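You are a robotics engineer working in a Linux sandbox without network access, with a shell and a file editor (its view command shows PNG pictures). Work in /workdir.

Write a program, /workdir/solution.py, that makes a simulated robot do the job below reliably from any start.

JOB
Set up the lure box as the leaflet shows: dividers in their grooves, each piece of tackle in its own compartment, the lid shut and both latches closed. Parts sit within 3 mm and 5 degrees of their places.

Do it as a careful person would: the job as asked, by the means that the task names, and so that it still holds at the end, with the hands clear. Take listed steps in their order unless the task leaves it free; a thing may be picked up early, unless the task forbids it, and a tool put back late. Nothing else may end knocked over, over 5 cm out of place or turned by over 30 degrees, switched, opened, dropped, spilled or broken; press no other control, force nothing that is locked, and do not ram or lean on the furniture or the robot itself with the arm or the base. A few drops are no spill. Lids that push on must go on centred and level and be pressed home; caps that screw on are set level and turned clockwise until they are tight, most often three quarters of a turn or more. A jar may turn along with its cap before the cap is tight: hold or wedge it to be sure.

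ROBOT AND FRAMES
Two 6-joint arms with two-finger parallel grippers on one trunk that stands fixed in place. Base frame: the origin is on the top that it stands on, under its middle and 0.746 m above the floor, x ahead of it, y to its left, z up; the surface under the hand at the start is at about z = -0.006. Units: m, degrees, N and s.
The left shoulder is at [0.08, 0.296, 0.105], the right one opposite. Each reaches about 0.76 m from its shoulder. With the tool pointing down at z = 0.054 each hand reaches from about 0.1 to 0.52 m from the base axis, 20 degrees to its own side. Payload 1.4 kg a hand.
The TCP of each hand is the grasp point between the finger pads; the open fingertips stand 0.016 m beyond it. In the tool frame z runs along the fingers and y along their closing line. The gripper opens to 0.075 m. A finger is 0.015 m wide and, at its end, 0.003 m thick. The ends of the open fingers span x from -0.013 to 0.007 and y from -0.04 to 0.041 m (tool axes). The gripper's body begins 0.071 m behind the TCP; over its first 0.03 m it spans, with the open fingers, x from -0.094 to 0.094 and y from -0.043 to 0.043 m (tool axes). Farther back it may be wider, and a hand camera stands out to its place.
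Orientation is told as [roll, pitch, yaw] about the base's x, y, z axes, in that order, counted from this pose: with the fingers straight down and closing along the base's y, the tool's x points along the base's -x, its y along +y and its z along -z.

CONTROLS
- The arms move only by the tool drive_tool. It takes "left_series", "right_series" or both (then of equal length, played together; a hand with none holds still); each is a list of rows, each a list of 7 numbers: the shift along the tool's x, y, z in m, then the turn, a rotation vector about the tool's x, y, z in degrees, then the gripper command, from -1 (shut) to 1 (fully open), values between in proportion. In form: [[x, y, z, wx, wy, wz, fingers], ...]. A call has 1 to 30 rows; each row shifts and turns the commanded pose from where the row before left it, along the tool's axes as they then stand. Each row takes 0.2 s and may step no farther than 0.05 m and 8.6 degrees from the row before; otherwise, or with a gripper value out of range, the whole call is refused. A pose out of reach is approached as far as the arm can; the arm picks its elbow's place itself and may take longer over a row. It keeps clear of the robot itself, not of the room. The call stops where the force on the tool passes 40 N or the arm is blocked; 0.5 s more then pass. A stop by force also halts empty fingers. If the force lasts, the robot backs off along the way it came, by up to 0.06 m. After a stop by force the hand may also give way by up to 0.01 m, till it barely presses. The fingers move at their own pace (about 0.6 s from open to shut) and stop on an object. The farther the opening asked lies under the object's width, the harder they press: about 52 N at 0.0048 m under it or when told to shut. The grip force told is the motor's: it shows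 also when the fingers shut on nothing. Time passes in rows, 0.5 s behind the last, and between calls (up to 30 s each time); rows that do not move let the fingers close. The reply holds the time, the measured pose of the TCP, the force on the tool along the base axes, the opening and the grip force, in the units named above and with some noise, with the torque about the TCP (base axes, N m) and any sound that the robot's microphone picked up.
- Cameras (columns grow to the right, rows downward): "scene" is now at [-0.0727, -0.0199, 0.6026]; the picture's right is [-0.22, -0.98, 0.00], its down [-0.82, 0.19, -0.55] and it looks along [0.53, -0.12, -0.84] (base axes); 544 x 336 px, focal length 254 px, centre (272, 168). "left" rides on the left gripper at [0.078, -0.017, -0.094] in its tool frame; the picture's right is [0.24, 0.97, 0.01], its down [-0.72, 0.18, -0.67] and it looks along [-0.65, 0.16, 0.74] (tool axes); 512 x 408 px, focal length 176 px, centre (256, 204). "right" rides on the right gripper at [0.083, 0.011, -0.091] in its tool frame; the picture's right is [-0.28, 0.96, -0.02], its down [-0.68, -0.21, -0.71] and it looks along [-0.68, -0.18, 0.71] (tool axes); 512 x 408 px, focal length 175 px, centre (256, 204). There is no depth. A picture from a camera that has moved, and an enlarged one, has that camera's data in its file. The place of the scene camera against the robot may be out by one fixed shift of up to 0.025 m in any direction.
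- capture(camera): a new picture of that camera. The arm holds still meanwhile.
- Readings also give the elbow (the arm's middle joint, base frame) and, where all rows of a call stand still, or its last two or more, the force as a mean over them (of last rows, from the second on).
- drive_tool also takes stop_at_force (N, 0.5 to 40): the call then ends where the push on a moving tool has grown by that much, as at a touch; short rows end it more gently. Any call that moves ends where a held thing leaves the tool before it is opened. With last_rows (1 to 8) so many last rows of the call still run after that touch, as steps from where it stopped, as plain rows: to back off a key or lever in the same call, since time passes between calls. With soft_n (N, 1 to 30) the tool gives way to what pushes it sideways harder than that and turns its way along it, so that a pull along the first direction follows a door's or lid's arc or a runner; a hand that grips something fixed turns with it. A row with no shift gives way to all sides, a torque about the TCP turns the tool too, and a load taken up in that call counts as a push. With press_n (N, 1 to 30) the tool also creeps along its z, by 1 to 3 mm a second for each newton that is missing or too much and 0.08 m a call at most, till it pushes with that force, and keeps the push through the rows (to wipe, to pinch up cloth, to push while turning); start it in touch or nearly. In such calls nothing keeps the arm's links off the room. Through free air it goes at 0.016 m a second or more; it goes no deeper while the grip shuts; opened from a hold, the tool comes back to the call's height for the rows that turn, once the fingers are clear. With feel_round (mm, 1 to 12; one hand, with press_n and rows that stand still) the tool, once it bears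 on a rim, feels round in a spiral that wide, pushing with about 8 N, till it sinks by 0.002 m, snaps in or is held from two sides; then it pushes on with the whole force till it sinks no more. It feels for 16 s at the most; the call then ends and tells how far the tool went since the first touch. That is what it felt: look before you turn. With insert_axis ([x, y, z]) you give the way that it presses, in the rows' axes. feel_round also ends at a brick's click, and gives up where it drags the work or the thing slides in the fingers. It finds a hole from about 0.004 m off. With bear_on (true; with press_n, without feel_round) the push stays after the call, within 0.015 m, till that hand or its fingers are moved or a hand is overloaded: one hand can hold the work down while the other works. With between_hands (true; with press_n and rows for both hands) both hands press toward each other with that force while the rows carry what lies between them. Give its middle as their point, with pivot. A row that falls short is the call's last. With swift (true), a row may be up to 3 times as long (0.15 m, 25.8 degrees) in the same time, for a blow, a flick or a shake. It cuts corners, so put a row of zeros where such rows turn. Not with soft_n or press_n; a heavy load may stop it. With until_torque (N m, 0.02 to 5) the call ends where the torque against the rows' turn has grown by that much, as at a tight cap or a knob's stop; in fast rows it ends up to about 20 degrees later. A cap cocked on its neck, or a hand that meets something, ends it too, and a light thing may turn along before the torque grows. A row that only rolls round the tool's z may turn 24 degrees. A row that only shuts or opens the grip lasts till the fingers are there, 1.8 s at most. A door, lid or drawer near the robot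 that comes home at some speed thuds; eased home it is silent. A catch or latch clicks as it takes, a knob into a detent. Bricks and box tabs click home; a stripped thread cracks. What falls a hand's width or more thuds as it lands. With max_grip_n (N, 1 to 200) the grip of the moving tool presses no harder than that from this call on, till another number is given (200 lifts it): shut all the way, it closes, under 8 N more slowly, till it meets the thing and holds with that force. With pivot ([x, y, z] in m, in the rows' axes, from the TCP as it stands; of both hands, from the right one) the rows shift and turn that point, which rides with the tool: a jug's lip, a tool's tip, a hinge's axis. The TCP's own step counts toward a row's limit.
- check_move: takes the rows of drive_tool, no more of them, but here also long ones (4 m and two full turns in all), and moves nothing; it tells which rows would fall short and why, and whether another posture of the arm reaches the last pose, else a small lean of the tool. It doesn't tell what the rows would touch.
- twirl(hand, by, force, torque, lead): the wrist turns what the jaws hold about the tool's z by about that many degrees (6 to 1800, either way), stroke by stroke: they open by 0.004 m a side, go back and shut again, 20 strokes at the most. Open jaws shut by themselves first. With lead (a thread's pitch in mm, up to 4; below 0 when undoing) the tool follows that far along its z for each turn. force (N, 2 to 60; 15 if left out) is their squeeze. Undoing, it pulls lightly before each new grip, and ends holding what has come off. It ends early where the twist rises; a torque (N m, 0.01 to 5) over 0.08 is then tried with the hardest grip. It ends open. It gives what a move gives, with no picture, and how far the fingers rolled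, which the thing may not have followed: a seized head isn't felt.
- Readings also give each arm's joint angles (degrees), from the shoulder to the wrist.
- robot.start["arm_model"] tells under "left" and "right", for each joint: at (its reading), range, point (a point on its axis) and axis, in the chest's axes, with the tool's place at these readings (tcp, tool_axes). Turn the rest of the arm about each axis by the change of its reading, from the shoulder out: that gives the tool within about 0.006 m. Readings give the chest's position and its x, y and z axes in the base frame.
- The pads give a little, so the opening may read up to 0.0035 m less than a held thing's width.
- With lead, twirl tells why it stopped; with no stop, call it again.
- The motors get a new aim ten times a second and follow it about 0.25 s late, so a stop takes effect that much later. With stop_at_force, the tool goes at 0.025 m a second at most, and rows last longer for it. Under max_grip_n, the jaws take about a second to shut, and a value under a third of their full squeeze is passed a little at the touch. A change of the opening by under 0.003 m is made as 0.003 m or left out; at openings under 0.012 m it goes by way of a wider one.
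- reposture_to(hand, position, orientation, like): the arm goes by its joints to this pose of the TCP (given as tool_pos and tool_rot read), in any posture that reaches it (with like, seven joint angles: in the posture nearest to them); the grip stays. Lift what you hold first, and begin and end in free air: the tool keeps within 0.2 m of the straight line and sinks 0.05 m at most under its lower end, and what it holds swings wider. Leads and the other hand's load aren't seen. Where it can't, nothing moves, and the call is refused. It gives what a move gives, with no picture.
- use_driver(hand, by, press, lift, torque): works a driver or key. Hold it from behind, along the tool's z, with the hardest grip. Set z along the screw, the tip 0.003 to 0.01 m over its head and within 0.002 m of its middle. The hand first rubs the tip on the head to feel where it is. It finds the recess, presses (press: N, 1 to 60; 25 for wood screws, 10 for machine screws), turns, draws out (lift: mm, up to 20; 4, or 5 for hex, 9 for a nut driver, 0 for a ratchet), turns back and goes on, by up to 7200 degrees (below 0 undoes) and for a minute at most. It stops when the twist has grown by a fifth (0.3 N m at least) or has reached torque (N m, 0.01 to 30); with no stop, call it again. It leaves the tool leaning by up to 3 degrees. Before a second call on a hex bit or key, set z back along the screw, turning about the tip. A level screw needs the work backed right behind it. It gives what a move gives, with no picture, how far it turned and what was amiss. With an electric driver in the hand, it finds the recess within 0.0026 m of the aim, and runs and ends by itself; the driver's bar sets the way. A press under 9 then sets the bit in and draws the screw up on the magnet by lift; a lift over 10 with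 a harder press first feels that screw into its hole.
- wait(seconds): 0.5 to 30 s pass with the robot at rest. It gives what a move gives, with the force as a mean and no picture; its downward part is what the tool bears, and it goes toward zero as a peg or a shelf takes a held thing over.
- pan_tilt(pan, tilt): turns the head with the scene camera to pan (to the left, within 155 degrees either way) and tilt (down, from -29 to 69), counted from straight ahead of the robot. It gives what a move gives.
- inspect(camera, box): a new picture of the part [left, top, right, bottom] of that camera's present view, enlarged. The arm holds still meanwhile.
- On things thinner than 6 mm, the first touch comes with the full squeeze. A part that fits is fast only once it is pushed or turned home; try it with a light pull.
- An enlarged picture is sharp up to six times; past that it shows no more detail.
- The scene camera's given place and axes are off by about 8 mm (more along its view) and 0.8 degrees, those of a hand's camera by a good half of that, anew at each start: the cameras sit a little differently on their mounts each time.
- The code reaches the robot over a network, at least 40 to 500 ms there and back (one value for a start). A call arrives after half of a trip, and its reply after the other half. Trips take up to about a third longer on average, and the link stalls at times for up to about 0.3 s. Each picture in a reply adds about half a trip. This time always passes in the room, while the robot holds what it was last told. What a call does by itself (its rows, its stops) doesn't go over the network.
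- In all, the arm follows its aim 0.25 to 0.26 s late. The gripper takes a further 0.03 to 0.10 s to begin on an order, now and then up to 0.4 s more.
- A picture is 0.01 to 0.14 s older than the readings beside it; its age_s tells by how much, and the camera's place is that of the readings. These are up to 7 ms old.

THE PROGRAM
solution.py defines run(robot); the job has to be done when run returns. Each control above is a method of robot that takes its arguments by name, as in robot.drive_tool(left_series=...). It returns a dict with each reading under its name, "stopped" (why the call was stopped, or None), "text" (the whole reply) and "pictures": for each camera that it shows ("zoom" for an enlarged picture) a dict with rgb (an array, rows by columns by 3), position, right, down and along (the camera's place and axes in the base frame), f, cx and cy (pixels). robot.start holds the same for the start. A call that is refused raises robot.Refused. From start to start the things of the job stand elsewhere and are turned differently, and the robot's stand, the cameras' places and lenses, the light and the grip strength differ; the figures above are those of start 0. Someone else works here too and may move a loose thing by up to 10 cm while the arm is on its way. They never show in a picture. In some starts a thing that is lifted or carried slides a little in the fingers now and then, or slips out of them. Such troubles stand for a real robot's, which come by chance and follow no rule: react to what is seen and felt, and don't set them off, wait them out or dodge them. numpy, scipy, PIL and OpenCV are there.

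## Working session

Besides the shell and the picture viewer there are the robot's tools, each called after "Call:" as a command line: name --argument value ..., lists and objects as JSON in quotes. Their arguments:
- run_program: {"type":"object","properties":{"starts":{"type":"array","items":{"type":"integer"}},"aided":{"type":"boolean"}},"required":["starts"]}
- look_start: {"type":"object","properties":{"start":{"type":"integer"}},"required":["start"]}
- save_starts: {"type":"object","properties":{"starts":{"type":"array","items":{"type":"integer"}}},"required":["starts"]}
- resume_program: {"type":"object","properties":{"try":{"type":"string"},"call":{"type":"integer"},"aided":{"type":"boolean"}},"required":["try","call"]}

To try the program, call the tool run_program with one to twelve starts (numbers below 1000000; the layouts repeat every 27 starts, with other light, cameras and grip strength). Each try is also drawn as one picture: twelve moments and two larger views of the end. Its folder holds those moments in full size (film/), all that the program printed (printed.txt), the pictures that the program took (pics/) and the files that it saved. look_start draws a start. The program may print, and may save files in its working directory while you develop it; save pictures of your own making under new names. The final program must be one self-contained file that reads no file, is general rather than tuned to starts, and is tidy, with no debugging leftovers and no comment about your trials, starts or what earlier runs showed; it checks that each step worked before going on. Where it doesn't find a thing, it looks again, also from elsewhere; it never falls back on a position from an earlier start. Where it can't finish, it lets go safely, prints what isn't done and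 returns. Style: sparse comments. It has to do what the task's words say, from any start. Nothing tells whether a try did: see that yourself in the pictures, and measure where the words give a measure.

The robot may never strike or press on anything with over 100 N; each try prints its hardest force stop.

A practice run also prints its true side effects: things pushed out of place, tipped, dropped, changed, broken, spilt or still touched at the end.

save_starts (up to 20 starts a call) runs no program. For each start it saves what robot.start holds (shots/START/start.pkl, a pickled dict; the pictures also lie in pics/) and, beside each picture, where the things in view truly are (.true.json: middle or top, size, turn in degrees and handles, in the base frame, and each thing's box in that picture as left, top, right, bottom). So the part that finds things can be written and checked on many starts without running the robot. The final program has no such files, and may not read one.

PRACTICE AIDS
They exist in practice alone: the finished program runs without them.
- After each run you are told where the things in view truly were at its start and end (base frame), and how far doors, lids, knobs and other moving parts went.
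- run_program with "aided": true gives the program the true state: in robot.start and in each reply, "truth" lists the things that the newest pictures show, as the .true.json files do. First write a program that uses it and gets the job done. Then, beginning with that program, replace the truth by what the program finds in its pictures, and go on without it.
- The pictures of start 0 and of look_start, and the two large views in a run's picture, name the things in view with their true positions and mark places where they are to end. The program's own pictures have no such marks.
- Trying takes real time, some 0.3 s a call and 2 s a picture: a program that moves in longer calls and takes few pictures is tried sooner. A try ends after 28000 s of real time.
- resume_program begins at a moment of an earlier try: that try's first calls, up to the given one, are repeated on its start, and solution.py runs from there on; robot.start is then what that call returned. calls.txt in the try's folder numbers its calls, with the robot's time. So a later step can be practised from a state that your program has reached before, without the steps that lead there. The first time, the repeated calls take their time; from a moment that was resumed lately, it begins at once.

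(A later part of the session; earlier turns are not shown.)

```bash
cd /workdir/dev; cat p6_scene.py
```

```text
# ---------------------------------------------------------------- the things of the job

GROOVES = [(k * PITCH, -ROW) for k in (-2, -1, 0, 1)] + [(k * PITCH, ROW) for k in (-1, 1)]
SLOT_SHAPE = Shape(corners(block(pose([0, 0, RACK[2]]), [-0.0022, -RACK[1], -0.0001], [0.0022, RACK[1], 0])))
RACK_PARTS = [(Shape(corners(block(pose(), RACK * [-1, -1, 0], RACK)), 'wood'), pose())] + [(SLOT_SHAPE, pose([x, 0, 0])) for x in SLOTS]


def lid_frame(B, angle):
    return B @ pose([0, 0.087, BOX[2]], rx(-angle))


def lid_block(B, angle):
    return block(lid_frame(B, angle), [-BOX[0], -LID, -0.001], [BOX[0], 0, 0.005])


def tab_block(B, angle):
    return block(lid_frame(B, angle), [-0.03, -0.184, -0.001], [0.03, 0, 0.005])


def latch_frame(B, x, angle):
    return B @ pose([x, -0.088, 0.022], rx(angle))


def disc(radius, bottom, top, tint=None, n=40, at=pose()):
    return Shape(apply(at, np.vstack([ring(radius, bottom, n), ring(radius, top, n)])), tint)


class Part:
    """A thing to grip. It is at T on the table, at seat in the box or at slot in the rack; place is the seat it is to have.

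    It is gripped at the height grip with the force squeeze; where it is alike, it may be let go in any of its yaws.
    An outline counts as its own from the quality fair on, and beyond doubt from good on.
    """

    T, seat, slot, place, done = None, None, None, None, False
    squeeze, slack, leans, alike, fair, good, failed = 15, 0.014, (0,), True, 0.25, 0.35, ()


class Divider(Part):
    name, width, slack, grip, squeeze, yaws = 'divider', 0.003, 0.02, 0.028, 200, (90, 270)
    points = np.vstack([lattice([-0.0015, 0.0015], [-0.0395, 0.0395], [0.004, 0.035]),
                        lattice([-0.0006, 0.0006], [-0.0375, 0.0375], [0, 0.039])])
    shapes, racked_shape = [Shape(points, 'light')], Shape(points)
    balls = np.c_[lattice([0], np.linspace(-0.036, 0.036, 7), [0.003, 0.02, 0.036]), np.full(21, 0.003)]

    def __init__(self, x):
        self.slot, self.measured = pose([x, 0, SLOT_FLOOR]), False

    def solid(self, T):
        return block(T, DIVIDER * [-1, -1, 0], DIVIDER)


class Round(Part):
    yaws, turns, anchor = range(0, 360, 15), 1, (0, 0)

    def __init__(self, name, colour, x, radius, level):
        self.name, self.mark, self.level, self.place = name, colour, level, pose([x, -ROW, FLOOR])
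        self.balls = np.vstack([np.c_[ring(self.width / 2 - 0.008, z, 8), np.full(8, 0.008)] for z in (0.008, self.height - 0.008)])
        self.score = round_score(colour, radius, level)

    def solid(self, T):
        return drum(T, self.width / 2, 0, self.height)


class Bobber(Round):
    width, height, grip, leans = 0.031, 0.034, 0.014, (0, -20, 20)

    def __init__(self, colour, x):
        super().__init__(colour + ' bobber', colour, x, 0.015, 0.015)
        rings = [ring(0.0155 * np.cos(a), 0.014 + 0.0155 * np.sin(a), 32) for a in rad(np.arange(-64, 90, 12))]
        self.shapes = [Shape(np.vstack(rings[4:]), colour), Shape(np.vstack(rings)), disc(0.003, 0.0339, 0.034)]

    def rolled(self, view, centre, screens):
        """Its turn away from upright, by where its coloured cap and its button show."""
        N, eye = unit(np.random.default_rng(0).normal(size=(1500, 3))), view.T[:3, 3]
        cap, button = ((gather([view], self.mark, P[None], 0.4)[0] - 0.4) * ~behind(P, eye, screens)
                       for P in (centre + 0.015 * N, centre + 0.0185 * N))
        facing = N @ unit(eye - centre)
        axis = N[np.argmax((N @ N.T > -0.3) @ (cap * np.maximum(facing - 0.1, 0)) + 18 * button * (abs(facing) < 0.45) + 3 * N[:, 2])]
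        return rot(np.arccos(axis[2]) * unit(np.cross(UP, axis)))


class Tub(Round):
    width, height, grip = 0.032, 0.028, 0.021

    def __init__(self, name, colour, x):
        super().__init__(name + ' tub', colour, x, 0.016, 0.025)
        self.shapes = [disc(0.016, 0.0205, 0.0277, colour)]


class Spool(Round):
    width, height, grip = 0.056, 0.018, 0.011

    def __init__(self, x):
        super().__init__('leader spool', 'pink', x, 0.0215, 0.018)
        self.shapes = [disc(0.0215, 0.0179, 0.018, 'pink'), disc(0.028, 0.016, 0.018)]


class Bait(Part):
    width, height, grip, level, yaws, turns, alike, leans = 0.019, 0.018, 0.009, 0.01, (0, 180), 16, False, (0, -15, 15)
    fair, good = 0.17, 0.27
    profile = np.array([[-31.3, -29.5, -25, -19.5, -14.4, -5, 5, 15, 25, 31, 34],
                        [1.5, 3.8, 6.2, 7.9, 8.9, 9.7, 9.2, 7.8, 5.4, 3.3, 1.5]]).T / 1000
    points = np.vstack([np.c_[np.full(20, x), ring(wide, 0, 20)[:, :2] * [1, 0.94] + [0, 0.009]] for x, wide in profile])
    lip = Shape(corners(block(pose([-0.0265, -0.0055, 0.009], rz(220)), [0, -0.0006, -0.0055], [0.0125, 0.0006, 0.0055])))
    eye = [disc(radius, 0, 0.0001, tint, n, pose([-0.0225, 0.0028, 0.0152], rx(-22) @ ry(-15)))
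           for radius, tint, n in ((0.0015, 'dark', 16), (0.0029, None, 12))]
    eyelets = [disc(0.002, 0.009, 0.0091, None, 10, pose([x, y, 0])) for x, y in ((-0.0335, 0), (0.0358, 0), (-0.0035, -0.0113))]
    balls = beads([-0.028, 0, 0.009, 0.009], [0.026, 0, 0.009, 0.009], 5)

    def __init__(self, colour, x):
        self.name, self.place, self.score = colour + ' crankbait', pose([x + 0.0022, ROW + 0.0005, FLOOR]), bait_score(colour)
        if colour == 'white':
            self.mark, self.anchor, body = 'red', (-0.024, 0), [Shape(self.points), Shape(self.points[:100], 'warm')]
        else:
            self.mark, self.anchor, body = colour, (0, 0), [Shape(self.points, 'cool' if colour == 'blue' else 'warm')]
        self.shapes = body + [self.lip] + self.eye + self.eyelets

    def solid(self, T):
        return block(T, [-0.037, -0.013, 0], [0.035, 0.01, self.height], 0.008)


class Handle(Part):
    """A place where the box or the rack is gripped to slide it."""

    yaws, squeeze, alike = (0, 180), 200, False

    def __init__(self, name, width, grip, seat=None, slot=None):
        self.name, self.width, self.grip, self.seat, self.slot = name, width, grip, seat, slot


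def fence(*points):
    """Balls along the lines through these points."""
    return np.vstack([beads([*a, 0.003], [*b, 0.003], int(norm(np.subtract(a, b)) / 0.015) + 2) for a, b in zip(points, points[1:])])


HANDLES = {'rack': [Handle('rack', 2 * RACK[1], 0.01, slot=pose([x, 0, 0])) for x in (0, -0.034, 0.034, -0.068, 0.068, -0.09, 0.09)],
           'box': [Handle('box', WALL, 0.041, seat=pose([x, y, 0], rz(a)))
                   for x, y, a in [(x, 0, 0) for x in (-0.022, 0.022, -0.066, 0.066, -0.11, 0.11)] +
                   [(x, y, 90) for x in (-0.1335, 0.1335) for y in (-0.03, 0.03)]]}
OUTLINES = {'rack': fence(*[(0.1 * i, 0.045 * j, 0.01) for i, j in ((1, 1), (1, -1), (-1, -1), (-1, 1), (1, 1))]),
            'box': np.vstack([fence((0, -0.085, 0.02), (0.057, -0.115, 0.02), (0.093, -0.115, 0.02), (0.133, -0.085, 0.02),
                                    (0.133, 0.087, 0.02), (0, 0.087, 0.02)) * [side, 1, 1, 1] for side in (1, -1)] +
                             [fence((0.133, 0.09, 0.045), (0.133, 0.2, 0.177), (-0.133, 0.2, 0.177), (-0.133, 0.09, 0.045))])}


def tackle_list():
    """The tackle in the leaflet's order."""
    return [Bobber('red', -0.1105), Tub('split shot', 'blue', -0.066), Bobber('yellow', -0.022), Tub('swivel', 'purple', 0.022),
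            Spool(0.0885), Bait('orange', -2 * PITCH), Bait('blue', 0), Bait('white', 2 * PITCH)]


class Scene:
    """Where everything is."""
    avoided = []  #D

    def __init__(self, rig):
        self.rig, self.tackle, self.dividers = rig, tackle_list(), [Divider(x) for x in SLOTS]
        self.lid, self.latches, self.rack, self.furniture = LID_OPEN, {x: LATCH_OPEN for x in LATCHES}, None, []
        self.supposed_box, self.avoided = None, []

    @property
    def B(self):
        return self.rig.known.box() if self.supposed_box is None else self.supposed_box

    @property
    def z(self):
        return self.B[2, 3]

    @property
    def bands(self):
        return box_bands if self.lid else shut_box_bands

    @property
    def racked(self):
        return [d for d in self.dividers if d.slot is not None]

    def where(self, thing):
        if thing.slot is not None:
            return None if self.rack is None else self.rack @ thing.slot
        return thing.T if thing.seat is None else self.B @ thing.seat

    def pose_of(self, body):
        return self.B if body == 'box' else self.rack

    def supposing(self, body, T):
        """The scene as it would be with the 'box' or the 'rack' at T."""
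        scene = copy.copy(self)
        scene.supposed_box, scene.rack = (T, self.rack) if body == 'box' else (None, T)
        return scene

    def blocks(self, skip=()):
        B, (x, y, z) = self.B, BOX
        out = self.furniture + [block(B, [-x, c - WALL / 2, 0], [x, c + WALL / 2, z]) for c in (WALL / 2 - y, 0, y - WALL / 2)]
        out += [block(B, [c - WALL / 2, -y, 0], [c + WALL / 2, y, z]) for c in (WALL / 2 - x, x - WALL / 2)]
        if 'ribs' not in skip:
            out += [block(B, [k * PITCH - 0.0036, a, 0], [k * PITCH + 0.0036, b, 0.043]) for k in range(-2, 3)
                    for a, b in ((-y, -0.079), (-0.0045, 0.0045), (0.079, y))]
        if 'lid' not in skip:
            out += [lid_block(B, self.lid), tab_block(B, self.lid)]
        out += [block(latch_frame(B, c, angle), [-0.018, -0.008, -0.003], [0.018, 0.007, 0.031])
                for c, angle in self.latches.items() if c not in skip]
        if self.rack is not None and 'rack' not in skip:
            out.append(block(self.rack, RACK * [-1, -1, 0], RACK))
        return out + [t.solid(self.where(t)) for t in self.dividers + self.tackle if t not in skip and self.where(t) is not None]

    def space(self, arm, width, load=None, skip=(), dip=0.0, planning=False):
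        """The arm's free space. For planning, the other arm counts as parked."""
        others = [around(part) for part in arm.other.parts(arm.other.parked if planning else None)]
        return Space(arm, self.blocks(skip) + others, self.z, width, load, dip)

    def open_to(self, P, margin=0.0, also=()):
        return Solids(self.furniture + FRAME + list(also)).distances(P).min(0) > margin

    def in_box(self, T):
        return (np.abs(inv(self.B) @ T)[:2, 3] < BOX[:2]).all()

    def mask(self, view, also=()):
        """The view with the box, the furniture and these solids hidden."""
        latches = [block(latch_frame(self.B, x, a), [-0.02, -0.009, -0.004], [0.02, 0.008, 0.033]) for x, a in self.latches.items()]
        view.veil = lid_block(self.B, self.lid)
        return view.without(self.furniture + latches + [block(self.B, BOX * [-1, -1, 0], BOX)] + list(also))

    def screens(self, views, T, skip):
        """The solids that may stand between the cameras and a thing at T."""
        blocks = self.blocks(['lid', 'ribs', *skip])
        sight = np.vstack([np.linspace(T[:3, 3], view.T[:3, 3], 20) for view in views])
        return list(itertools.compress(blocks, Solids(blocks).distances(sight).min(1) < 0.06))

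    def find_box(self, views, centre, reach):
        """The box's rough pose. A short search also allows for the tackle in it and for a shut lid."""
        look, least = ('green', 0.75) if reach > 0.3 else ('dusky', 0.5)
        starts = seeds(views, look, self.z + 0.025, lambda P: norm(P - centre, axis=1) < reach, 150)
        T, score = spot(views, box_score(look), starts, self.z, 16, 0.13, spread=0.02)
        log('rough box', score)
        return T if score > least else None

    def find_furniture(self, views):
        def near(P):
            return norm(P - self.B[:3, 3], axis=1) < 0.75

        self.furniture = []
        wall, score = spot(views, wall_score, seeds(views, 'olive', self.z, near, 200), self.z, 24, 0.5, spread=0.03)
        if score > 0.1 and (apply(inv(wall), [self.B[:3, 3], *ARM_BASE.values()])[:, 1] < -0.05).all():
            self.furniture.append(block(wall, [-2, 0, 0], [2, 1, 2]))
        starts = seeds(views, 'busy', self.z + 0.044, lambda P: near(P) & self.open_to(P), 900)
        leaflet, score = spot(views, leaflet_score, starts, self.z, 18, 0.2, (-0.106, 0.026), 0.015)
        if score > 0.55:
            wide, high = LEAFLET_SIZE
            self.furniture += [block(leaflet @ LEAFLET, [-wide - 0.005, -0.003, 0], [wide + 0.005, 0.01, high + 0.005]),
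                               block(leaflet, [-wide, 0.09, 0], [wide, 0.2, 0.15])]
        return score > 0.55

    def find_rack(self, views, centre, reach):
        """Looks for the block with the dividers. Returns whether it was found."""
        views = [self.mask(view) for view in views]
        starts = seeds(views, 'slats', self.z + 0.03, lambda P: norm(P - centre, axis=1) < reach, 600)
        T, _ = spot(views, rack_score, starts, self.z, 12, 0.1, spread=0.015)
        if T is None:
            return False
        starts = apply(T, lattice(np.linspace(-0.03, 0.03, 21), [-0.01, 0, 0.01], [0]))
        T, _ = spot(views, slots_score, starts, self.z, 60, 0.08, spread=0.003)
        if self.rack is not None and T[:3, 0] @ self.rack[:3, 0] < 0:
            T = T @ pose(R=rz(180))
        return self.sight_rack(views, T) and self.sight_rack(views, self.rack)

    def sight_rack(self, views, guess=None):
        """Measures the block, and how the dividers stand in its slots. It is easily taken to be one slot off."""
        fits = []
        for k, x in itertools.product((0, -1, 1), (0, -0.005, 0.005)):
            T = (self.rack if guess is None else guess) @ pose([k * (SLOTS[1] - SLOTS[0]) + x, 0, 0])
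            T, quality = match(views, RACK_PARTS, T, [0.004, 0.006, 0, 0, 0, 0.03], [d.solid(T @ d.slot) for d in self.racked])
            free = not any(self.in_box(pose(p)) for p in corners(block(T, 0.005 - RACK, RACK - 0.005)))
            fits.append((quality * free - 0.045 * abs(k) * (guess is None), T, k))
        quality, T, k = max(fits, key=lambda fit: fit[0])
        log('rack', T[:3, 3], yaw_of(T), quality, k)
        if quality < 0.3:
            return False
        self.rack = T
        if k or guess is not None:
            for d, seen in zip(self.racked, sorted((Divider(x) for x in SLOTS), key=lambda d: -self.sight_slot(d, views))):
                d.slot, d.measured = seen.slot, seen.measured
        else:
            for d in self.racked:
                self.sight_slot(d, views)
        return True

    def sight_slot(self, d, views):
        before, pivot = self.where(d), 0.006 * UP
        slant = max(abs(unit(apply(inv(before), view.T[:3, 3]))[0]) for view in views)
        if d.measured and not 0.15 < slant < 0.6:
            return 1.0
        screens = self.screens(views, before, [other for other in self.racked if abs(other.slot[0, 3] - d.slot[0, 3]) < 0.01])
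        starts = itertools.product([0] if d.measured else [0, -0.016, 0.016], [-4, 4])
        T, quality = best_fit(match(views, [(d.racked_shape, pose())], before @ pose(pivot + [0, y, 0], ry(lean)) @ pose(-pivot),
                                    [0.0005, 0.006, 0.0005, 0, 0.05, 0.006], screens, pivot) for y, lean in starts)
        if quality > d.fair:
            d.slot, d.measured = d.slot @ pose([0, (inv(before) @ T)[1, 3], 0]), slant > 0.15
        return quality

    def find_tackle(self, thing, views, centre, reach, least=0.0):
        """Looks for one piece of tackle on the table. Returns whether it was found."""
        others = [t.solid(t.T) for t in self.tackle if t is not thing and t.T is not None]
        views = [self.mask(view, others) for view in views]
        starts = seeds(views, thing.mark, self.z + thing.level, lambda P: norm(P - centre, axis=1) < reach)
        T, score = spot(views, thing.score, starts, self.z, thing.turns, 0.03, thing.anchor, 0.004)
        if score < 0.55:
            return False
        T, quality = self.fit_lying(thing, views, T)
        log('found', thing.name, T[:3, 3], yaw_of(T), score, quality)
        if quality < max(least, thing.fair):
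            return False
        thing.T = T
        return True

    def find_in_box(self, thing, view):
        """The likeliest pose of a piece of tackle in the box."""
        others = [t.solid(self.where(t)) for t in self.tackle if t is not thing and t.seat is not None]
        starts = seeds([view.without(others)], thing.mark, self.z + FLOOR + thing.level,
                       lambda P: (np.abs(apply(inv(self.B), P)) < BOX - 0.008).all(1), 12)
        guesses = [pose(p, self.B[:3, :3] @ rz(yaw)) @ pose(-np.r_[thing.anchor, 0])
                   for p in starts for yaw in range(0, 360, 360 if thing.alike else 30)]
        return best_fit(self.fit_lying(thing, [view], T) for T in [self.B @ thing.place] + guesses)[0]

    def fit_lying(self, thing, views, T):
        """Fits a piece of tackle that lies near T, either way round. A bobber may have rolled."""
        middle, sigma = thing.grip * UP, [0.003, 0.0035, 0.0002, 0, 0, 0.1 * (not thing.alike)]
        T = pose([*apply(T, middle)[:2], self.z + FLOOR * self.in_box(T)], rz(yaw_of(T if T[2, 2] > 0.9999 else self.B)))
        fits = [self.outline(thing, views, T @ pose(R=rz(turn)), sigma) for turn in (0, 180)[:2 - thing.alike]]
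        if isinstance(thing, Bobber) and fits[0][1] < 0.4:
            screens = self.screens(views, T, [thing])
            centre = apply(match(views, [(thing.shapes[1], pose())], T, sigma, screens)[0], middle)
            T = pose(centre, thing.rolled(views[0], centre, screens)) @ pose(-middle)
            T, quality = self.outline(thing, views, T, [0.001] * 3 + [0.05, 0.05, 0])
            fits += [(T, quality - 0.1)] * bool(T[2, 2] < 0.92)
        return best_fit(fits)

    def fit_held(self, thing, views, T, pads):
        """Fits a thing that is held near T. It may have slid or turned between the pads."""
        spin, turn = pose(), np.array([0, 0, 0, 0, 0.05, 0])
        if isinstance(thing, Divider):
            sigma, turn = [0.0006, 0.004, 0.002, 0.03, 0.012, 0.01], np.roll(turn, -1)
        elif isinstance(thing, Bait):
            sigma = [0.002, 0.002, 0.0015, 0, 0.05, 0.05]
        else:
            sigma, spin = [0.0025, 0.0015, 0.0018, 0, 0, 0], pose(R=rz(yaw_of(inv(T) @ pads)))

        def fit(slip, doubt, odds):
            S, quality = self.outline(thing, views, pads @ slip @ inv(pads) @ T @ spin, doubt)
            return quality - odds - 18 * norm(apply(S, thing.grip * UP) - apply(T, thing.grip * UP)), S @ inv(spin), quality

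        plain, others = fit(pose(), sigma, 0), []
        if plain[2] < 0.4:
            others += [fit(pose(p), sigma, 0.02) for p in lattice(np.linspace(-0.012, 0.012, 5), [0], [-0.007, 0, 0.007])]
            others += [fit(pose(R=ry(a)), sigma + turn, 0.05 + abs(a) / 1000) for a in (-36, -24, -12, 12, 24, 36)]
        return max([plain] + [other for other in others if other[2] > 0.22 + thing.good / 2], key=lambda found: found[0])[1:]

    def fit_depth(self, thing, view, T, quality):
        """At a flat angle, a thing's size tells its distance better than the table's height does."""
        ray = unit(apply(T, thing.grip * UP) - view.T[:3, 3])
        fits = [self.outline(thing, [view], shifted(T, s * ray), [0.003, 0.003, 0.002, 0, 0, 0])
                for s in np.linspace(-0.024, 0.024, 7) if ray[2] > -0.63 and thing.alike]
        return best_fit([(T, quality + 0.05)] + fits)[0]

    def outline(self, thing, views, T, sigma):
        return match(views, [(shape, pose()) for shape in thing.shapes], T, sigma, self.screens(views, T, [thing]), thing.grip * UP)

    def refresh(self, view, but=None):
        """Notes the tackle that has been moved, as far as this view tells."""
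        for thing in self.tackle:
            if thing is not but and thing.T is not None:
                score = thing.score(lambda name, points, unseen=0.0: gather([view], name, apply(thing.T, points)[None], unseen))
                before = thing.T
                if score[0] < 0.4 and self.find_tackle(thing, [view], before[:3, 3], 0.13) and norm(gap(before, thing.T)[:3]) < 0.015:
                    thing.T = before

    def free_spots(self, view, reserved=()):
        """Bare places on the table, each with its distance to the nearest thing."""
        P = lattice(np.arange(0.1, 0.6, 0.02), np.arange(-0.7, 0.4, 0.02), [self.z])
        patch = np.vstack([ring(0.02, 0, 6), ring(0.04, 0), ring(0.055, 0, 24)])
        bare = gather([self.mask(view)], 'plain', P[:, None] + patch).min(1) > 0.3
        box = block(self.B, BOX * [-1, -1, 0], BOX + [0, 0.11, 0])
        room = Solids(self.blocks() + FRAME + self.avoided + [box, *reserved]).distances(P).min(0)
        return P[bare & (room > 0.05)], room[bare & (room > 0.05)]

    def sight_latch(self, x, view):
        """Measures a latch's angle by its orange outline."""
        orange, scores = (layer(view, 'orange') - 0.4) * (view.hidden == 0), []
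        for angle in range(int(LATCH_OPEN) + 1):
            mask, T = np.zeros_like(view.hidden), latch_frame(self.B, x, angle)
            for lo, hi in (([-0.018, -0.0035, 0.002], [0.018, -0.0005, 0.03]), ([-0.018, -0.009, 0.0275], [0.018, 0.0065, 0.031])):
                view.paint(mask, corners(block(T, lo, hi)))
            scores.append(orange[mask > 0].sum() / (np.count_nonzero(mask) + 50))
        log('latch', x, np.argmax(scores), max(scores))
        if max(scores) > 0.1:
            self.latches[x] = float(np.argmax(scores))
        return max(scores) > 0.1
```

```bash
cd /workdir/dev; cat p7_plan.py p9_run.py; sed -n 1,130p p8_job.py
```

```text
# ---------------------------------------------------------------- choosing grasps

PAD = np.array([-0.001, 0.0, TIP - 0.005])
TILTS = (0, -8, -15, -22, -30, -36, -42, -43.5, -45, -48, -51, 10, 20, 30, 40)
Hold = namedtuple('Hold', 'merit arm tilt lean yaw out')


def leeway(way):
    """The degrees by which these joint settings stay off the joints' limits and off the stretched elbow."""
    return np.minimum(np.array(way) - Q_LOW - [0, 0, 19, 0, 0, 0], Q_HIGH - way).min()


def grasp(thing, T, hold):
    """The tool's pose for a hold on the thing at T. The flattest holds, for the farthest reach, stay short of its middle."""
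    R = rz(hold.yaw) @ rx(hold.lean) @ DOWN @ ry(hold.tilt)
    low = ((FINGER[:, :3] - PAD) @ (R[2] * [1, 0, 1]) - FINGER[:, 3]).min() - abs(R[2, 1]) * (thing.width + thing.slack) / 2
    short = ramp(hold.tilt, -42, -45) * (0.003 + 0.2 * thing.width) * unit(R[:, 2] * [1, 1, 0])
    return T @ pose(max(thing.grip, 0.0025 - low) * UP - R @ PAD - short, R)


def offset_in(tool, G):
    """How far a thing sits off its hold when the fingers close at tool instead of G; they centre it on their line."""
    miss = inv(tool) @ G
    return pose(miss[:3, 3] * [1, 0, 1], rot(rotvec(miss[:3, :3]) * [0, 1, 0]))


def rated(thing, T, hold, space, boxed):
    """The hold with its merit (about the clearance in mm) and its way out, or None where it is impossible."""
    G, best = grasp(thing, T, hold), None
    q = hold.arm.solve(G, 2)
    room, own = (-1, -1) if q is None else space.gaps(q)
    if T[2, 2] < 0.96:
        room = min(room, 3 * ((moved(G, space.hand) @ [0, 0, 1, -1]).min() - apply(T, thing.grip * UP)[2] + thing.grip - 0.002))
    if min(room, own) < -0.001:
        return None
    ways = [0.05 * UP] if boxed else [0.035 * UP] + [0.03 * unit(UP - 2 * G[:3, 2]) + 0.005 * UP] * (not isinstance(thing, Divider))
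    for out in ways:
        above = hold.arm.solve(shifted(G, out), 2)
        if above is not None:
            least, own_least = np.minimum((room, own), space.gaps(above))
            limit = min(leeway([q, above]), 10)
            merit = (1000 * min(3 * least + 0.004 if boxed else least, 0.012, own_least / 2, 0.0015 * limit) +
                     0.2 * limit - 0.03 * abs(hold.tilt) - 0.15 * abs(hold.lean) - 2 * ramp(hold.tilt, -42, -45) - ramp(q[2], 48, 28))
            if min(least, own_least) > -0.001 and (best is None or merit > best.merit + 0.5):
                best = hold._replace(merit=merit, out=out)
    return best


def grip_space(scene, thing, arm, boxed):
    return scene.space(arm, min(OPEN, thing.width + (0.006 if boxed else thing.slack)), skip=[thing], dip=0.02, planning=True)


def much_alike(a, b):
    return a.arm is b.arm and abs(a.tilt - b.tilt) < 10 and abs(wrap(a.yaw - b.yaw)) < 20


def holds(scene, thing, T, boxed, styles=None):
    """All holds on the thing at T, best first; those that have failed count less. A style is (arm, tilt, lean)."""
    styles = styles or list(itertools.product(scene.rig.able, TILTS, thing.leans))
    spaces = {arm: grip_space(scene, thing, arm, boxed) for arm in {style[0] for style in styles}}
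    found = [rated(thing, T, Hold(0, *style, yaw, None), spaces[style[0]], boxed) for style in styles for yaw in thing.yaws]
    found = [hold._replace(merit=hold.merit - 1.5 * sum(much_alike(hold, other) for other in thing.failed)) for hold in found if hold]
    return sorted(found, key=lambda hold: -hold.merit)


def styles_of(found, count):
    """The best few styles of each arm among these holds."""
    styles = list(dict.fromkeys(hold[1:4] for hold in found))
    return [s for k, s in enumerate(styles) if sum(better[0] is s[0] for better in styles[:k]) < count]


def top(found):
    return found[0][0] if found else -np.inf


def pairs(thing, firsts, lasts):
    """(merit, first, last) for the holds at two places that are one and the same in the hand, best first."""
    def kind(hold):
        return hold[1:4 if thing.alike else 5]

    best = {kind(hold): hold for hold in reversed(lasts)}
    found = [(a, best[kind(a)]) for a in firsts if kind(a) in best]
    return sorted([(min(a.merit, b.merit) + 0.1 * (a.merit + b.merit) - 3 * (not a.arm.calibrated), a, b) for a, b in found],
                  key=lambda leg: -leg[0])


def stopover(scene, thing, firsts, lasts, spots):
    """A place on the table where the thing can be taken anew: (merit, the legs that lead there, its pose)."""
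    styles, (P, room), best = [styles_of(firsts, 4), styles_of(lasts, 3)], spots, (-np.inf, [], None)
    if not (firsts and lasts):
        return best
    start = firsts[0].arm.T if scene.where(thing) is None else scene.where(thing)
    cost = 0.08 * (norm(P - start[:3, 3], axis=1) + norm(P - scene.B[:3, 3], axis=1)) - np.minimum(room, 0.11)
    for hold in (max(found, key=lambda hold: hold.merit + 3 * hold.arm.calibrated) for found in (firsts, lasts)):
        cost += 4 * (norm(P[:, :2] - ARM_BASE[hold.arm.side][:2], axis=1) - 0.33 + 0.003 * hold.tilt) ** 2
    for k in range(min(len(P), 70)):
        p = P[np.argmin(cost)]
        cost += 0.1 * np.exp(-(norm(P - p, axis=1) / 0.025) ** 2)
        for yaw in [0] if thing.alike else range(0, 360, 30):
            S = pose(p, rz(yaw))
            there = pairs(thing, firsts, holds(scene, thing, S, False, styles[0]))
            onward = there and pairs(thing, holds(scene, thing, S, False, styles[1]), lasts)
            if onward:
                merits = top(there), top(onward)
                best = max(best, (0.9 * min(merits) + 0.1 * max(merits), there, S), key=lambda found: found[0])
        if best[0] > min(top(firsts), top(lasts)) - 0.2 * k:
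            break
    return best


# ---------------------------------------------------------------- sliding the box or the rack

Slide = namedtuple('Slide', 'merit goal handle hold in_the_way')


def poses_around(T, reach, step, turns):
    """Poses near T, each with the length of the way there."""
    steps = np.arange(-reach, reach + 1e-6, step)
    return [(np.hypot(x, y) + 0.002 * abs(a), nudged(T, [x, y, 0, 0, 0, rad(a)])) for x in steps for y in steps for a in turns]


def best_slide(scene, body, goals, worth, view, movable):
    """The best slide of a body to one of the goals (cost, pose); worth(scene) rates the outcome, up to 10.

    Only the movable tackle may be in its way.
    """
    start, outline = scene.pose_of(body), OUTLINES[body]
    loose = [t for t in scene.dividers + scene.tackle if t.T is not None]
    solids = Solids([t.solid(t.T) for t in loose] + scene.supposing(body, pose(9 * UP)).blocks(loose) + FRAME)
    view, options = scene.mask(view, [(T, half + 0.01, r) for T, half, r in scene.blocks()]), []
    needed = np.minimum(solids.distances(apply(start, outline[:, :3])).min(1) - 0.002, 0.016)
    for cost, goal in goals:
        swept = np.vstack([apply(T, outline[:, :3]) for T in between(start, goal, 7)[1:]])
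        hit = solids.distances(swept).min(1) < needed
        in_the_way = list(itertools.compress(loose, hit))
        if not hit[len(loose):].any() and all(t in movable for t in in_the_way):
            strange = (gather([view], 'pale', swept[swept[:, 2] < scene.z + 0.03], 1.0) < 0.3).mean()
            options.append((cost + 0.15 * len(in_the_way) + 2 * strange, goal, in_the_way))
    best = Slide(-12, None, None, None, None)
    for cost, goal, in_the_way in sorted(options, key=lambda option: option[0]):
        if 10 - 30 * cost <= best.merit:
            break
        merit = min(worth(scene.supposing(body, goal)), 10) - 30 * cost
        for k, handle in enumerate(HANDLES[body]):
            if merit - 0.1 * k <= best.merit:
                break
            found = None
            for there in (scene.supposing(body, T) for T in between(start, goal, 3)):
                here = holds(there, handle, there.where(handle), body == 'box', found and styles_of(found, 20))
                found = here if found is None else [first._replace(merit=m) for m, first, _ in pairs(handle, found, here)]
                if not found:
                    break
            if merit - 0.1 * k + min(top(found) - 7, 0) > best.merit:
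                best = Slide(merit - 0.1 * k + min(top(found) - 7, 0), goal, handle, found[0], in_the_way)
    return best if best.hold else None


# ---------------------------------------------------------------- strokes for the lid and the latches

CAGE, CAGE_DEPTH, PINCH = 0.06, 0.02, 0.045
Stroke = namedtuple('Stroke', 'merit arm style')


def fingertips(B, point, lean, yaw, tilt):
    """The tool's pose with the fingertips' middle at a point of the box."""
    R = rx(lean) @ ry(tilt) @ rz(yaw) @ DOWN
    return B @ pose(point - TIP * R[:, 2], R)


def lid_stroke(B, x, first_lean, last_lean, yaw, tilt, end=0):
    """Comes down over the lid's edge with open fingers, and takes it along to the angle end."""
    poses = []
    for angle in np.arange(LID_OPEN + 4, end, -5):
        lean = np.interp(angle, [20, LID_OPEN], [last_lean, first_lean])
        aside = (CAGE / 2 - 0.002) * np.clip((90 - angle) / 20, -1, 1)
        tips = apply(lid_frame(pose(), angle), [x, -LID, 0.002]) + rx(lean) @ [0, aside, -CAGE_DEPTH]
        poses.append(fingertips(B, tips + max(0, BOX[2] + 0.004 + np.sin(rad(lean)) * CAGE / 2 - tips[2]) * UP, lean, yaw, tilt))
    away = [shifted(poses[-1], B[:3, :3] @ d) for d in ([0, -0.022, 0.002], [0, -0.025, 0.025])]
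    return [shifted(poses[0], 0.04 * B[:3, :3] @ rx(first_lean) @ UP)] + poses + away * (end == 0)


def lid_styles():
    lid, hand = Solids([lid_block(pose(), 90), tab_block(pose(), 90)]), np.vstack([PALM, HEEL, *STALK.values()]) * [1, 0, 1, 1]
    for x, yaw, tilt in itertools.product((-0.118, 0.118, -0.082, 0.082, -0.046, 0.046), (0, 180), range(-60, 61, 10)):
        if lid.clearance(moved(fingertips(pose(), apply(lid_frame(pose(), 90), [x, CAGE_DEPTH - LID, 0]), 0, yaw, tilt), hand)) > 0.006:
            for first, last in itertools.product((-20, -35, -5, 10), (35, 20, 5, -10)):
                yield 0.08 * abs(tilt) + 0.08 * abs(first + 20) + 0.25 * (35 - last), (x, first, last, yaw, tilt)


def latch_stroke(B, x, lean, yaw, tilt):
    """Swings a latch up against the lid with the back of the shut fingers."""
    poses, thickness = [], 0.002 + 0.004 * abs(np.sin(rad(yaw)))
    for angle in np.linspace(LATCH_OPEN, 7, 10):
        lip = apply(latch_frame(pose(), x, angle), [0, -0.009, 0.0295])
        poses.append(fingertips(B, lip - rx(lean) @ [0, thickness, np.interp(angle, [7, 50], [0.01, 0.015])], lean, yaw, tilt))
    out = -B[:3, 1]
    return ([shifted(poses[0], 0.014 * out + 0.04 * B[:3, :3] @ rx(lean) @ UP), shifted(poses[0], 0.011 * out)] + poses +
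            [shifted(poses[-1], 0.008 * out), shifted(poses[-1], 0.01 * out + 0.035 * UP)])


def pinch_stroke(B, x, lean, yaw, tilt):
    """Sets one finger on the lid and the other before the latch."""
    T = fingertips(B, np.array([x, -0.063, LID_TOP]) - rx(lean) @ [0, PINCH / 2, 0], lean, yaw, tilt)
    return [shifted(T, 0.035 * B[:3, :3] @ rx(lean) @ UP), T]


def bearing(B, T):
    """The fingertip that is on the lid in a pinch."""
    return np.array([0, np.sign(T[:3, 1] @ B[:3, 1]) * PINCH / 2, TIP])


def latch_styles(x, leans=(25, 15, 5, -5), yaws=range(0, -181, -30)):
    for lean, yaw, tilt in itertools.product(leans, yaws, range(-40, 41, 10)):
        yield 0.15 * abs(tilt) + 0.4 * abs(lean - leans[0]) + 2 * abs(np.sin(rad(yaw))), (x, lean, yaw, tilt)


def pinch_styles(x):
    return latch_styles(x, (21, 16, 11, 6, 2), (0, 180))


def strokes(scene, stroke, styles, width, skip):
    """The ways to make a stroke, best first. A style is (cost, the stroke's arguments)."""
    found, styles = [], sorted(styles)
    for arm in scene.rig.able:
        space = scene.space(arm, width, skip=skip, dip=0.02, planning=True)
        for cost, style in styles:
            merit = 22 - cost - 6 * (not arm.calibrated)
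            if len(found) > 5 and merit < found[5].merit:
                break
            poses = stroke(scene.B, *style)
            poses = poses[:-1:1 + len(poses) // 10] + poses[-1:]
            way = list(itertools.takewhile(lambda q: q is not None, (arm.solve(T, 3) for T in poses)))
            if len(way) == len(poses):
                room, own = np.min([space.gaps(q) for q in way], axis=0)
                if stroke is pinch_stroke:
                    own = min(own, 2 * guard_gap(arm.side, way[-1] - arm.errors + arm.give(way[-1], bearing(scene.B, poses[-1]), -31 * UP)))
                if min(room, own) > 0:
                    merit += 1000 * min(room, own / 2, 0.002 * leeway(way), 0.02) + 0.1 * min(leeway(way), 20) - 22
                    found = sorted(found + [Stroke(merit, arm, style)], key=lambda s: -s.merit)
    return found


def latch_room(scene):
    """How well the arms get at the latches."""
    return min(top(strokes(scene, stroke, styles(x), width, ['lid', x]))
               for x in LATCHES for stroke, styles, width in ((latch_stroke, latch_styles, 0), (pinch_stroke, pinch_styles, PINCH)))


def run(robot):
    job = Job(robot)

    def attempt(name, *step):
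        log('==', name)
        try:
            job.persist(*step)
        except (Trouble, robot.Refused) as trouble:
            log('FAILED', name, trouble)
            print('Could not %s: %s.' % (name, trouble))
            return False
        return True

    JOB.append(job)  #D
    steps = job.steps()
    for name, *step in steps:
        if not attempt(name, *step) and not job.can_do_without(step[0]):
            print('Not done: %s.' % '; '.join([name] + [later[0] for later in steps]))
            break
    attempt('move the hands clear', job.withdraw)


# ---------------------------------------------------------------- the job

class Job:
    def __init__(self, robot):
        self.rig = Rig(robot)
        self.scene, self.known, self.arms = Scene(self.rig), self.rig.known, self.rig.arms
        self.overview, self.homes, self.fitted, self.begun = None, {}, {}, set()
        self.held, self.hold, self.origin, self.offset = None, None, None, pose()

    # moving about

    def go(self, arm, goal):
        """Moves through free air to a tool pose or to joint angles."""
        if arm.adrift:
            self.travel(arm, arm.parked)
            arm.anchor()
        self.travel(arm, goal if np.ndim(goal) == 1 else arm.solve(goal, -1))

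    def travel(self, arm, q):
        load = moved(inv(grasp(self.held, pose(), self.hold)), self.held.balls) if self.held and self.hold.arm is arm else None
        for _ in range(6):
            space = self.scene.space(arm, max(arm.width, arm.opening), load)
            if space.gaps(arm.q)[0] < 0:
                arm.glide(shifted(arm.T, 0.03 * unit(UP - arm.T[:3, 2])))
            way = None if q is None else space.route(arm.q, q, 0.028) or space.route(arm.q, q, 0.012, arm.trail)
            if way is None:
                break
            stopped = arm.follow(way[1:], 0.04 if load is None else 0.03, rest=3)
            log('go', arm.side, q.round(), len(way), stopped)
            if not stopped:
                arm.trail = (arm.trail + way)[-60:]
                return
            if stopped != BARRED:
                raise Trouble('the %s arm was stopped: %s' % (arm.side, stopped))
        if way is None and q is not None and q is not arm.parked:
            arm.shunned.append(q)
        raise Trouble('there is no free way for the %s arm' % arm.side)

    def raise_arms(self):
        for arm in self.arms.values():
            T, turn = arm.T, rz(arm.q[0])
            lifts = [arm.solve(pose(T[:3, 3] + 0.05 * UP, turn @ ry(-a) @ turn.T @ T[:3, :3])) for a in (0, 10, 20, 30)]
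            arm.follow([q for q in lifts if q is not None][:1] + [np.r_[arm.q[0], RAISED], arm.parked])
        return True

    def park(self, but=None):
        for arm in self.arms.values():
            if arm is not but and np.abs(arm.q - arm.parked).max() > 5:
                self.go(arm, arm.parked)

    def use(self, arm):
        self.park(but=arm)
        if not arm.calibrated:
            self.calibrate(arm)

    # looking about

    def face(self, point, turn=0.0, tilt=58.0):
        return self.rig.turn_head(deg(np.arctan2(point[1], point[0] + 0.16)) + turn, tilt)

    def box_outline(self, scale=1.1):
        return corners(block(self.scene.B, -scale * BOX * [1, 1, 0], scale * BOX))

    def find_box(self):
        """Looks for the box with the head; once it is known, near where it was. Returns the view of it."""
        scene, views, first = self.scene, [], self.overview is None
        before = scene.B
        self.park()
        for turn in (0, -40, 40, -80, 80) if first else (0, -25, 25):
            views.append(self.rig.turn_head(turn - 15, 52) if first else self.face(before[:3, 3], turn))
            rough = scene.find_box(views, [0.25, 0, 0], 0.9) if first else scene.find_box(views, before[:3, 3], 0.2)
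            if rough is None:
                continue
            view = self.face(rough[:3, 3])
            again = scene.find_box([view], rough[:3, 3], 0.35 if first else 0.2)
            T = rough if again is None else again
            self.known.reset_box(T if first or T[:3, 0] @ before[:3, 0] > 0 else T @ pose(R=rz(180)))
            near = self.rig.close_up(view, self.box_outline(1.2))
            if not first:
                self.sight_lid(near)
            if self.known.learn_box(near, scene.bands, 0.02, 0.3) > 0.3:
                view.T = self.known.camera(view)
                return view
            self.known.reset_box(before)
        raise Trouble('the lure box is not to be seen')

    def survey(self):
        scene, views = self.scene, [self.find_box()]
        self.overview = self.rig.close_up(views[0], ring(0.5, 0) + scene.B[:3, 3], 9)
        views += [self.face(scene.B[:3, 3], 45, 55), self.face(scene.B[:3, 3], 0, 35)]
        if not scene.find_furniture(views):
            scene.find_furniture(views + [self.face(scene.B[:3, 3], -35, 40)])
        self.face(scene.B[:3, 3])
        self.calibrate(self.arms['right'])
        self.overview.T = self.known.camera(self.overview)
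        self.locate(scene.tackle + ['rack'], [self.overview])
        return True

    def viewpoints(self, arm, points, count, share=0.85):
        """Joint settings from which the hand's camera sees these points."""
        rng, space, mount = np.random.default_rng(0), self.scene.space(arm, OPEN), self.known.hand_camera(arm.side)
        view, middle, found = View(self.rig.lenses[arm.side], arm.T @ mount), points.mean(0), []
        for part in arm.parts()[:6]:
            view.hide(part)
        screens = [lid_block(self.scene.B, self.scene.lid)] * (self.scene.lid > 0) + FRAME
        for far in np.maximum(np.linspace(0.14, 0.5, 15000), 0.27):
            eye = middle + rng.uniform([-far, -far, far / 2], [far, far, far / 2 + 0.16])
            R = rot(rng.normal(size=3) * [0.45, 0.45, 0]) @ rz(rng.uniform(0, 360)) @ DOWN
            view.T = pose(eye, R @ mount[:3, :3])
            if R[2, 2] < -0.55 and view.shows(view.project(points), 5).mean() >= share:
                q = arm.solve(view.T @ inv(mount), 5)
                if q is not None and not behind(middle[None], eye, screens)[0] and space.clearance(q) > 0.035:
                    found.append(q)
            if len(found) >= (count if far < 0.28 else count / 3):
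                break
        return found

    def calibrate(self, arm):
        """Looks at the box from many sides, which tells the errors of the arm's joints and of its camera."""
        options, before, bands = self.viewpoints(arm, self.box_outline(), 60), copy.deepcopy(self.known), self.scene.bands
        views, fits = [], []
        for _ in range(min(14, len(options))):
            spread = [min([norm((q - view.q) * [1, 1.5, 1.5, 1, 1, 0.4]) for view in views] or [-norm(q - arm.q)]) for q in options]
            try:
                self.go(arm, options.pop(int(np.argmax(spread))))
            except Trouble:
                continue
            views.append(self.rig.close_up(self.rig.wide(arm.side), self.box_outline(1.12 if any(fits) else 1.35)))
```

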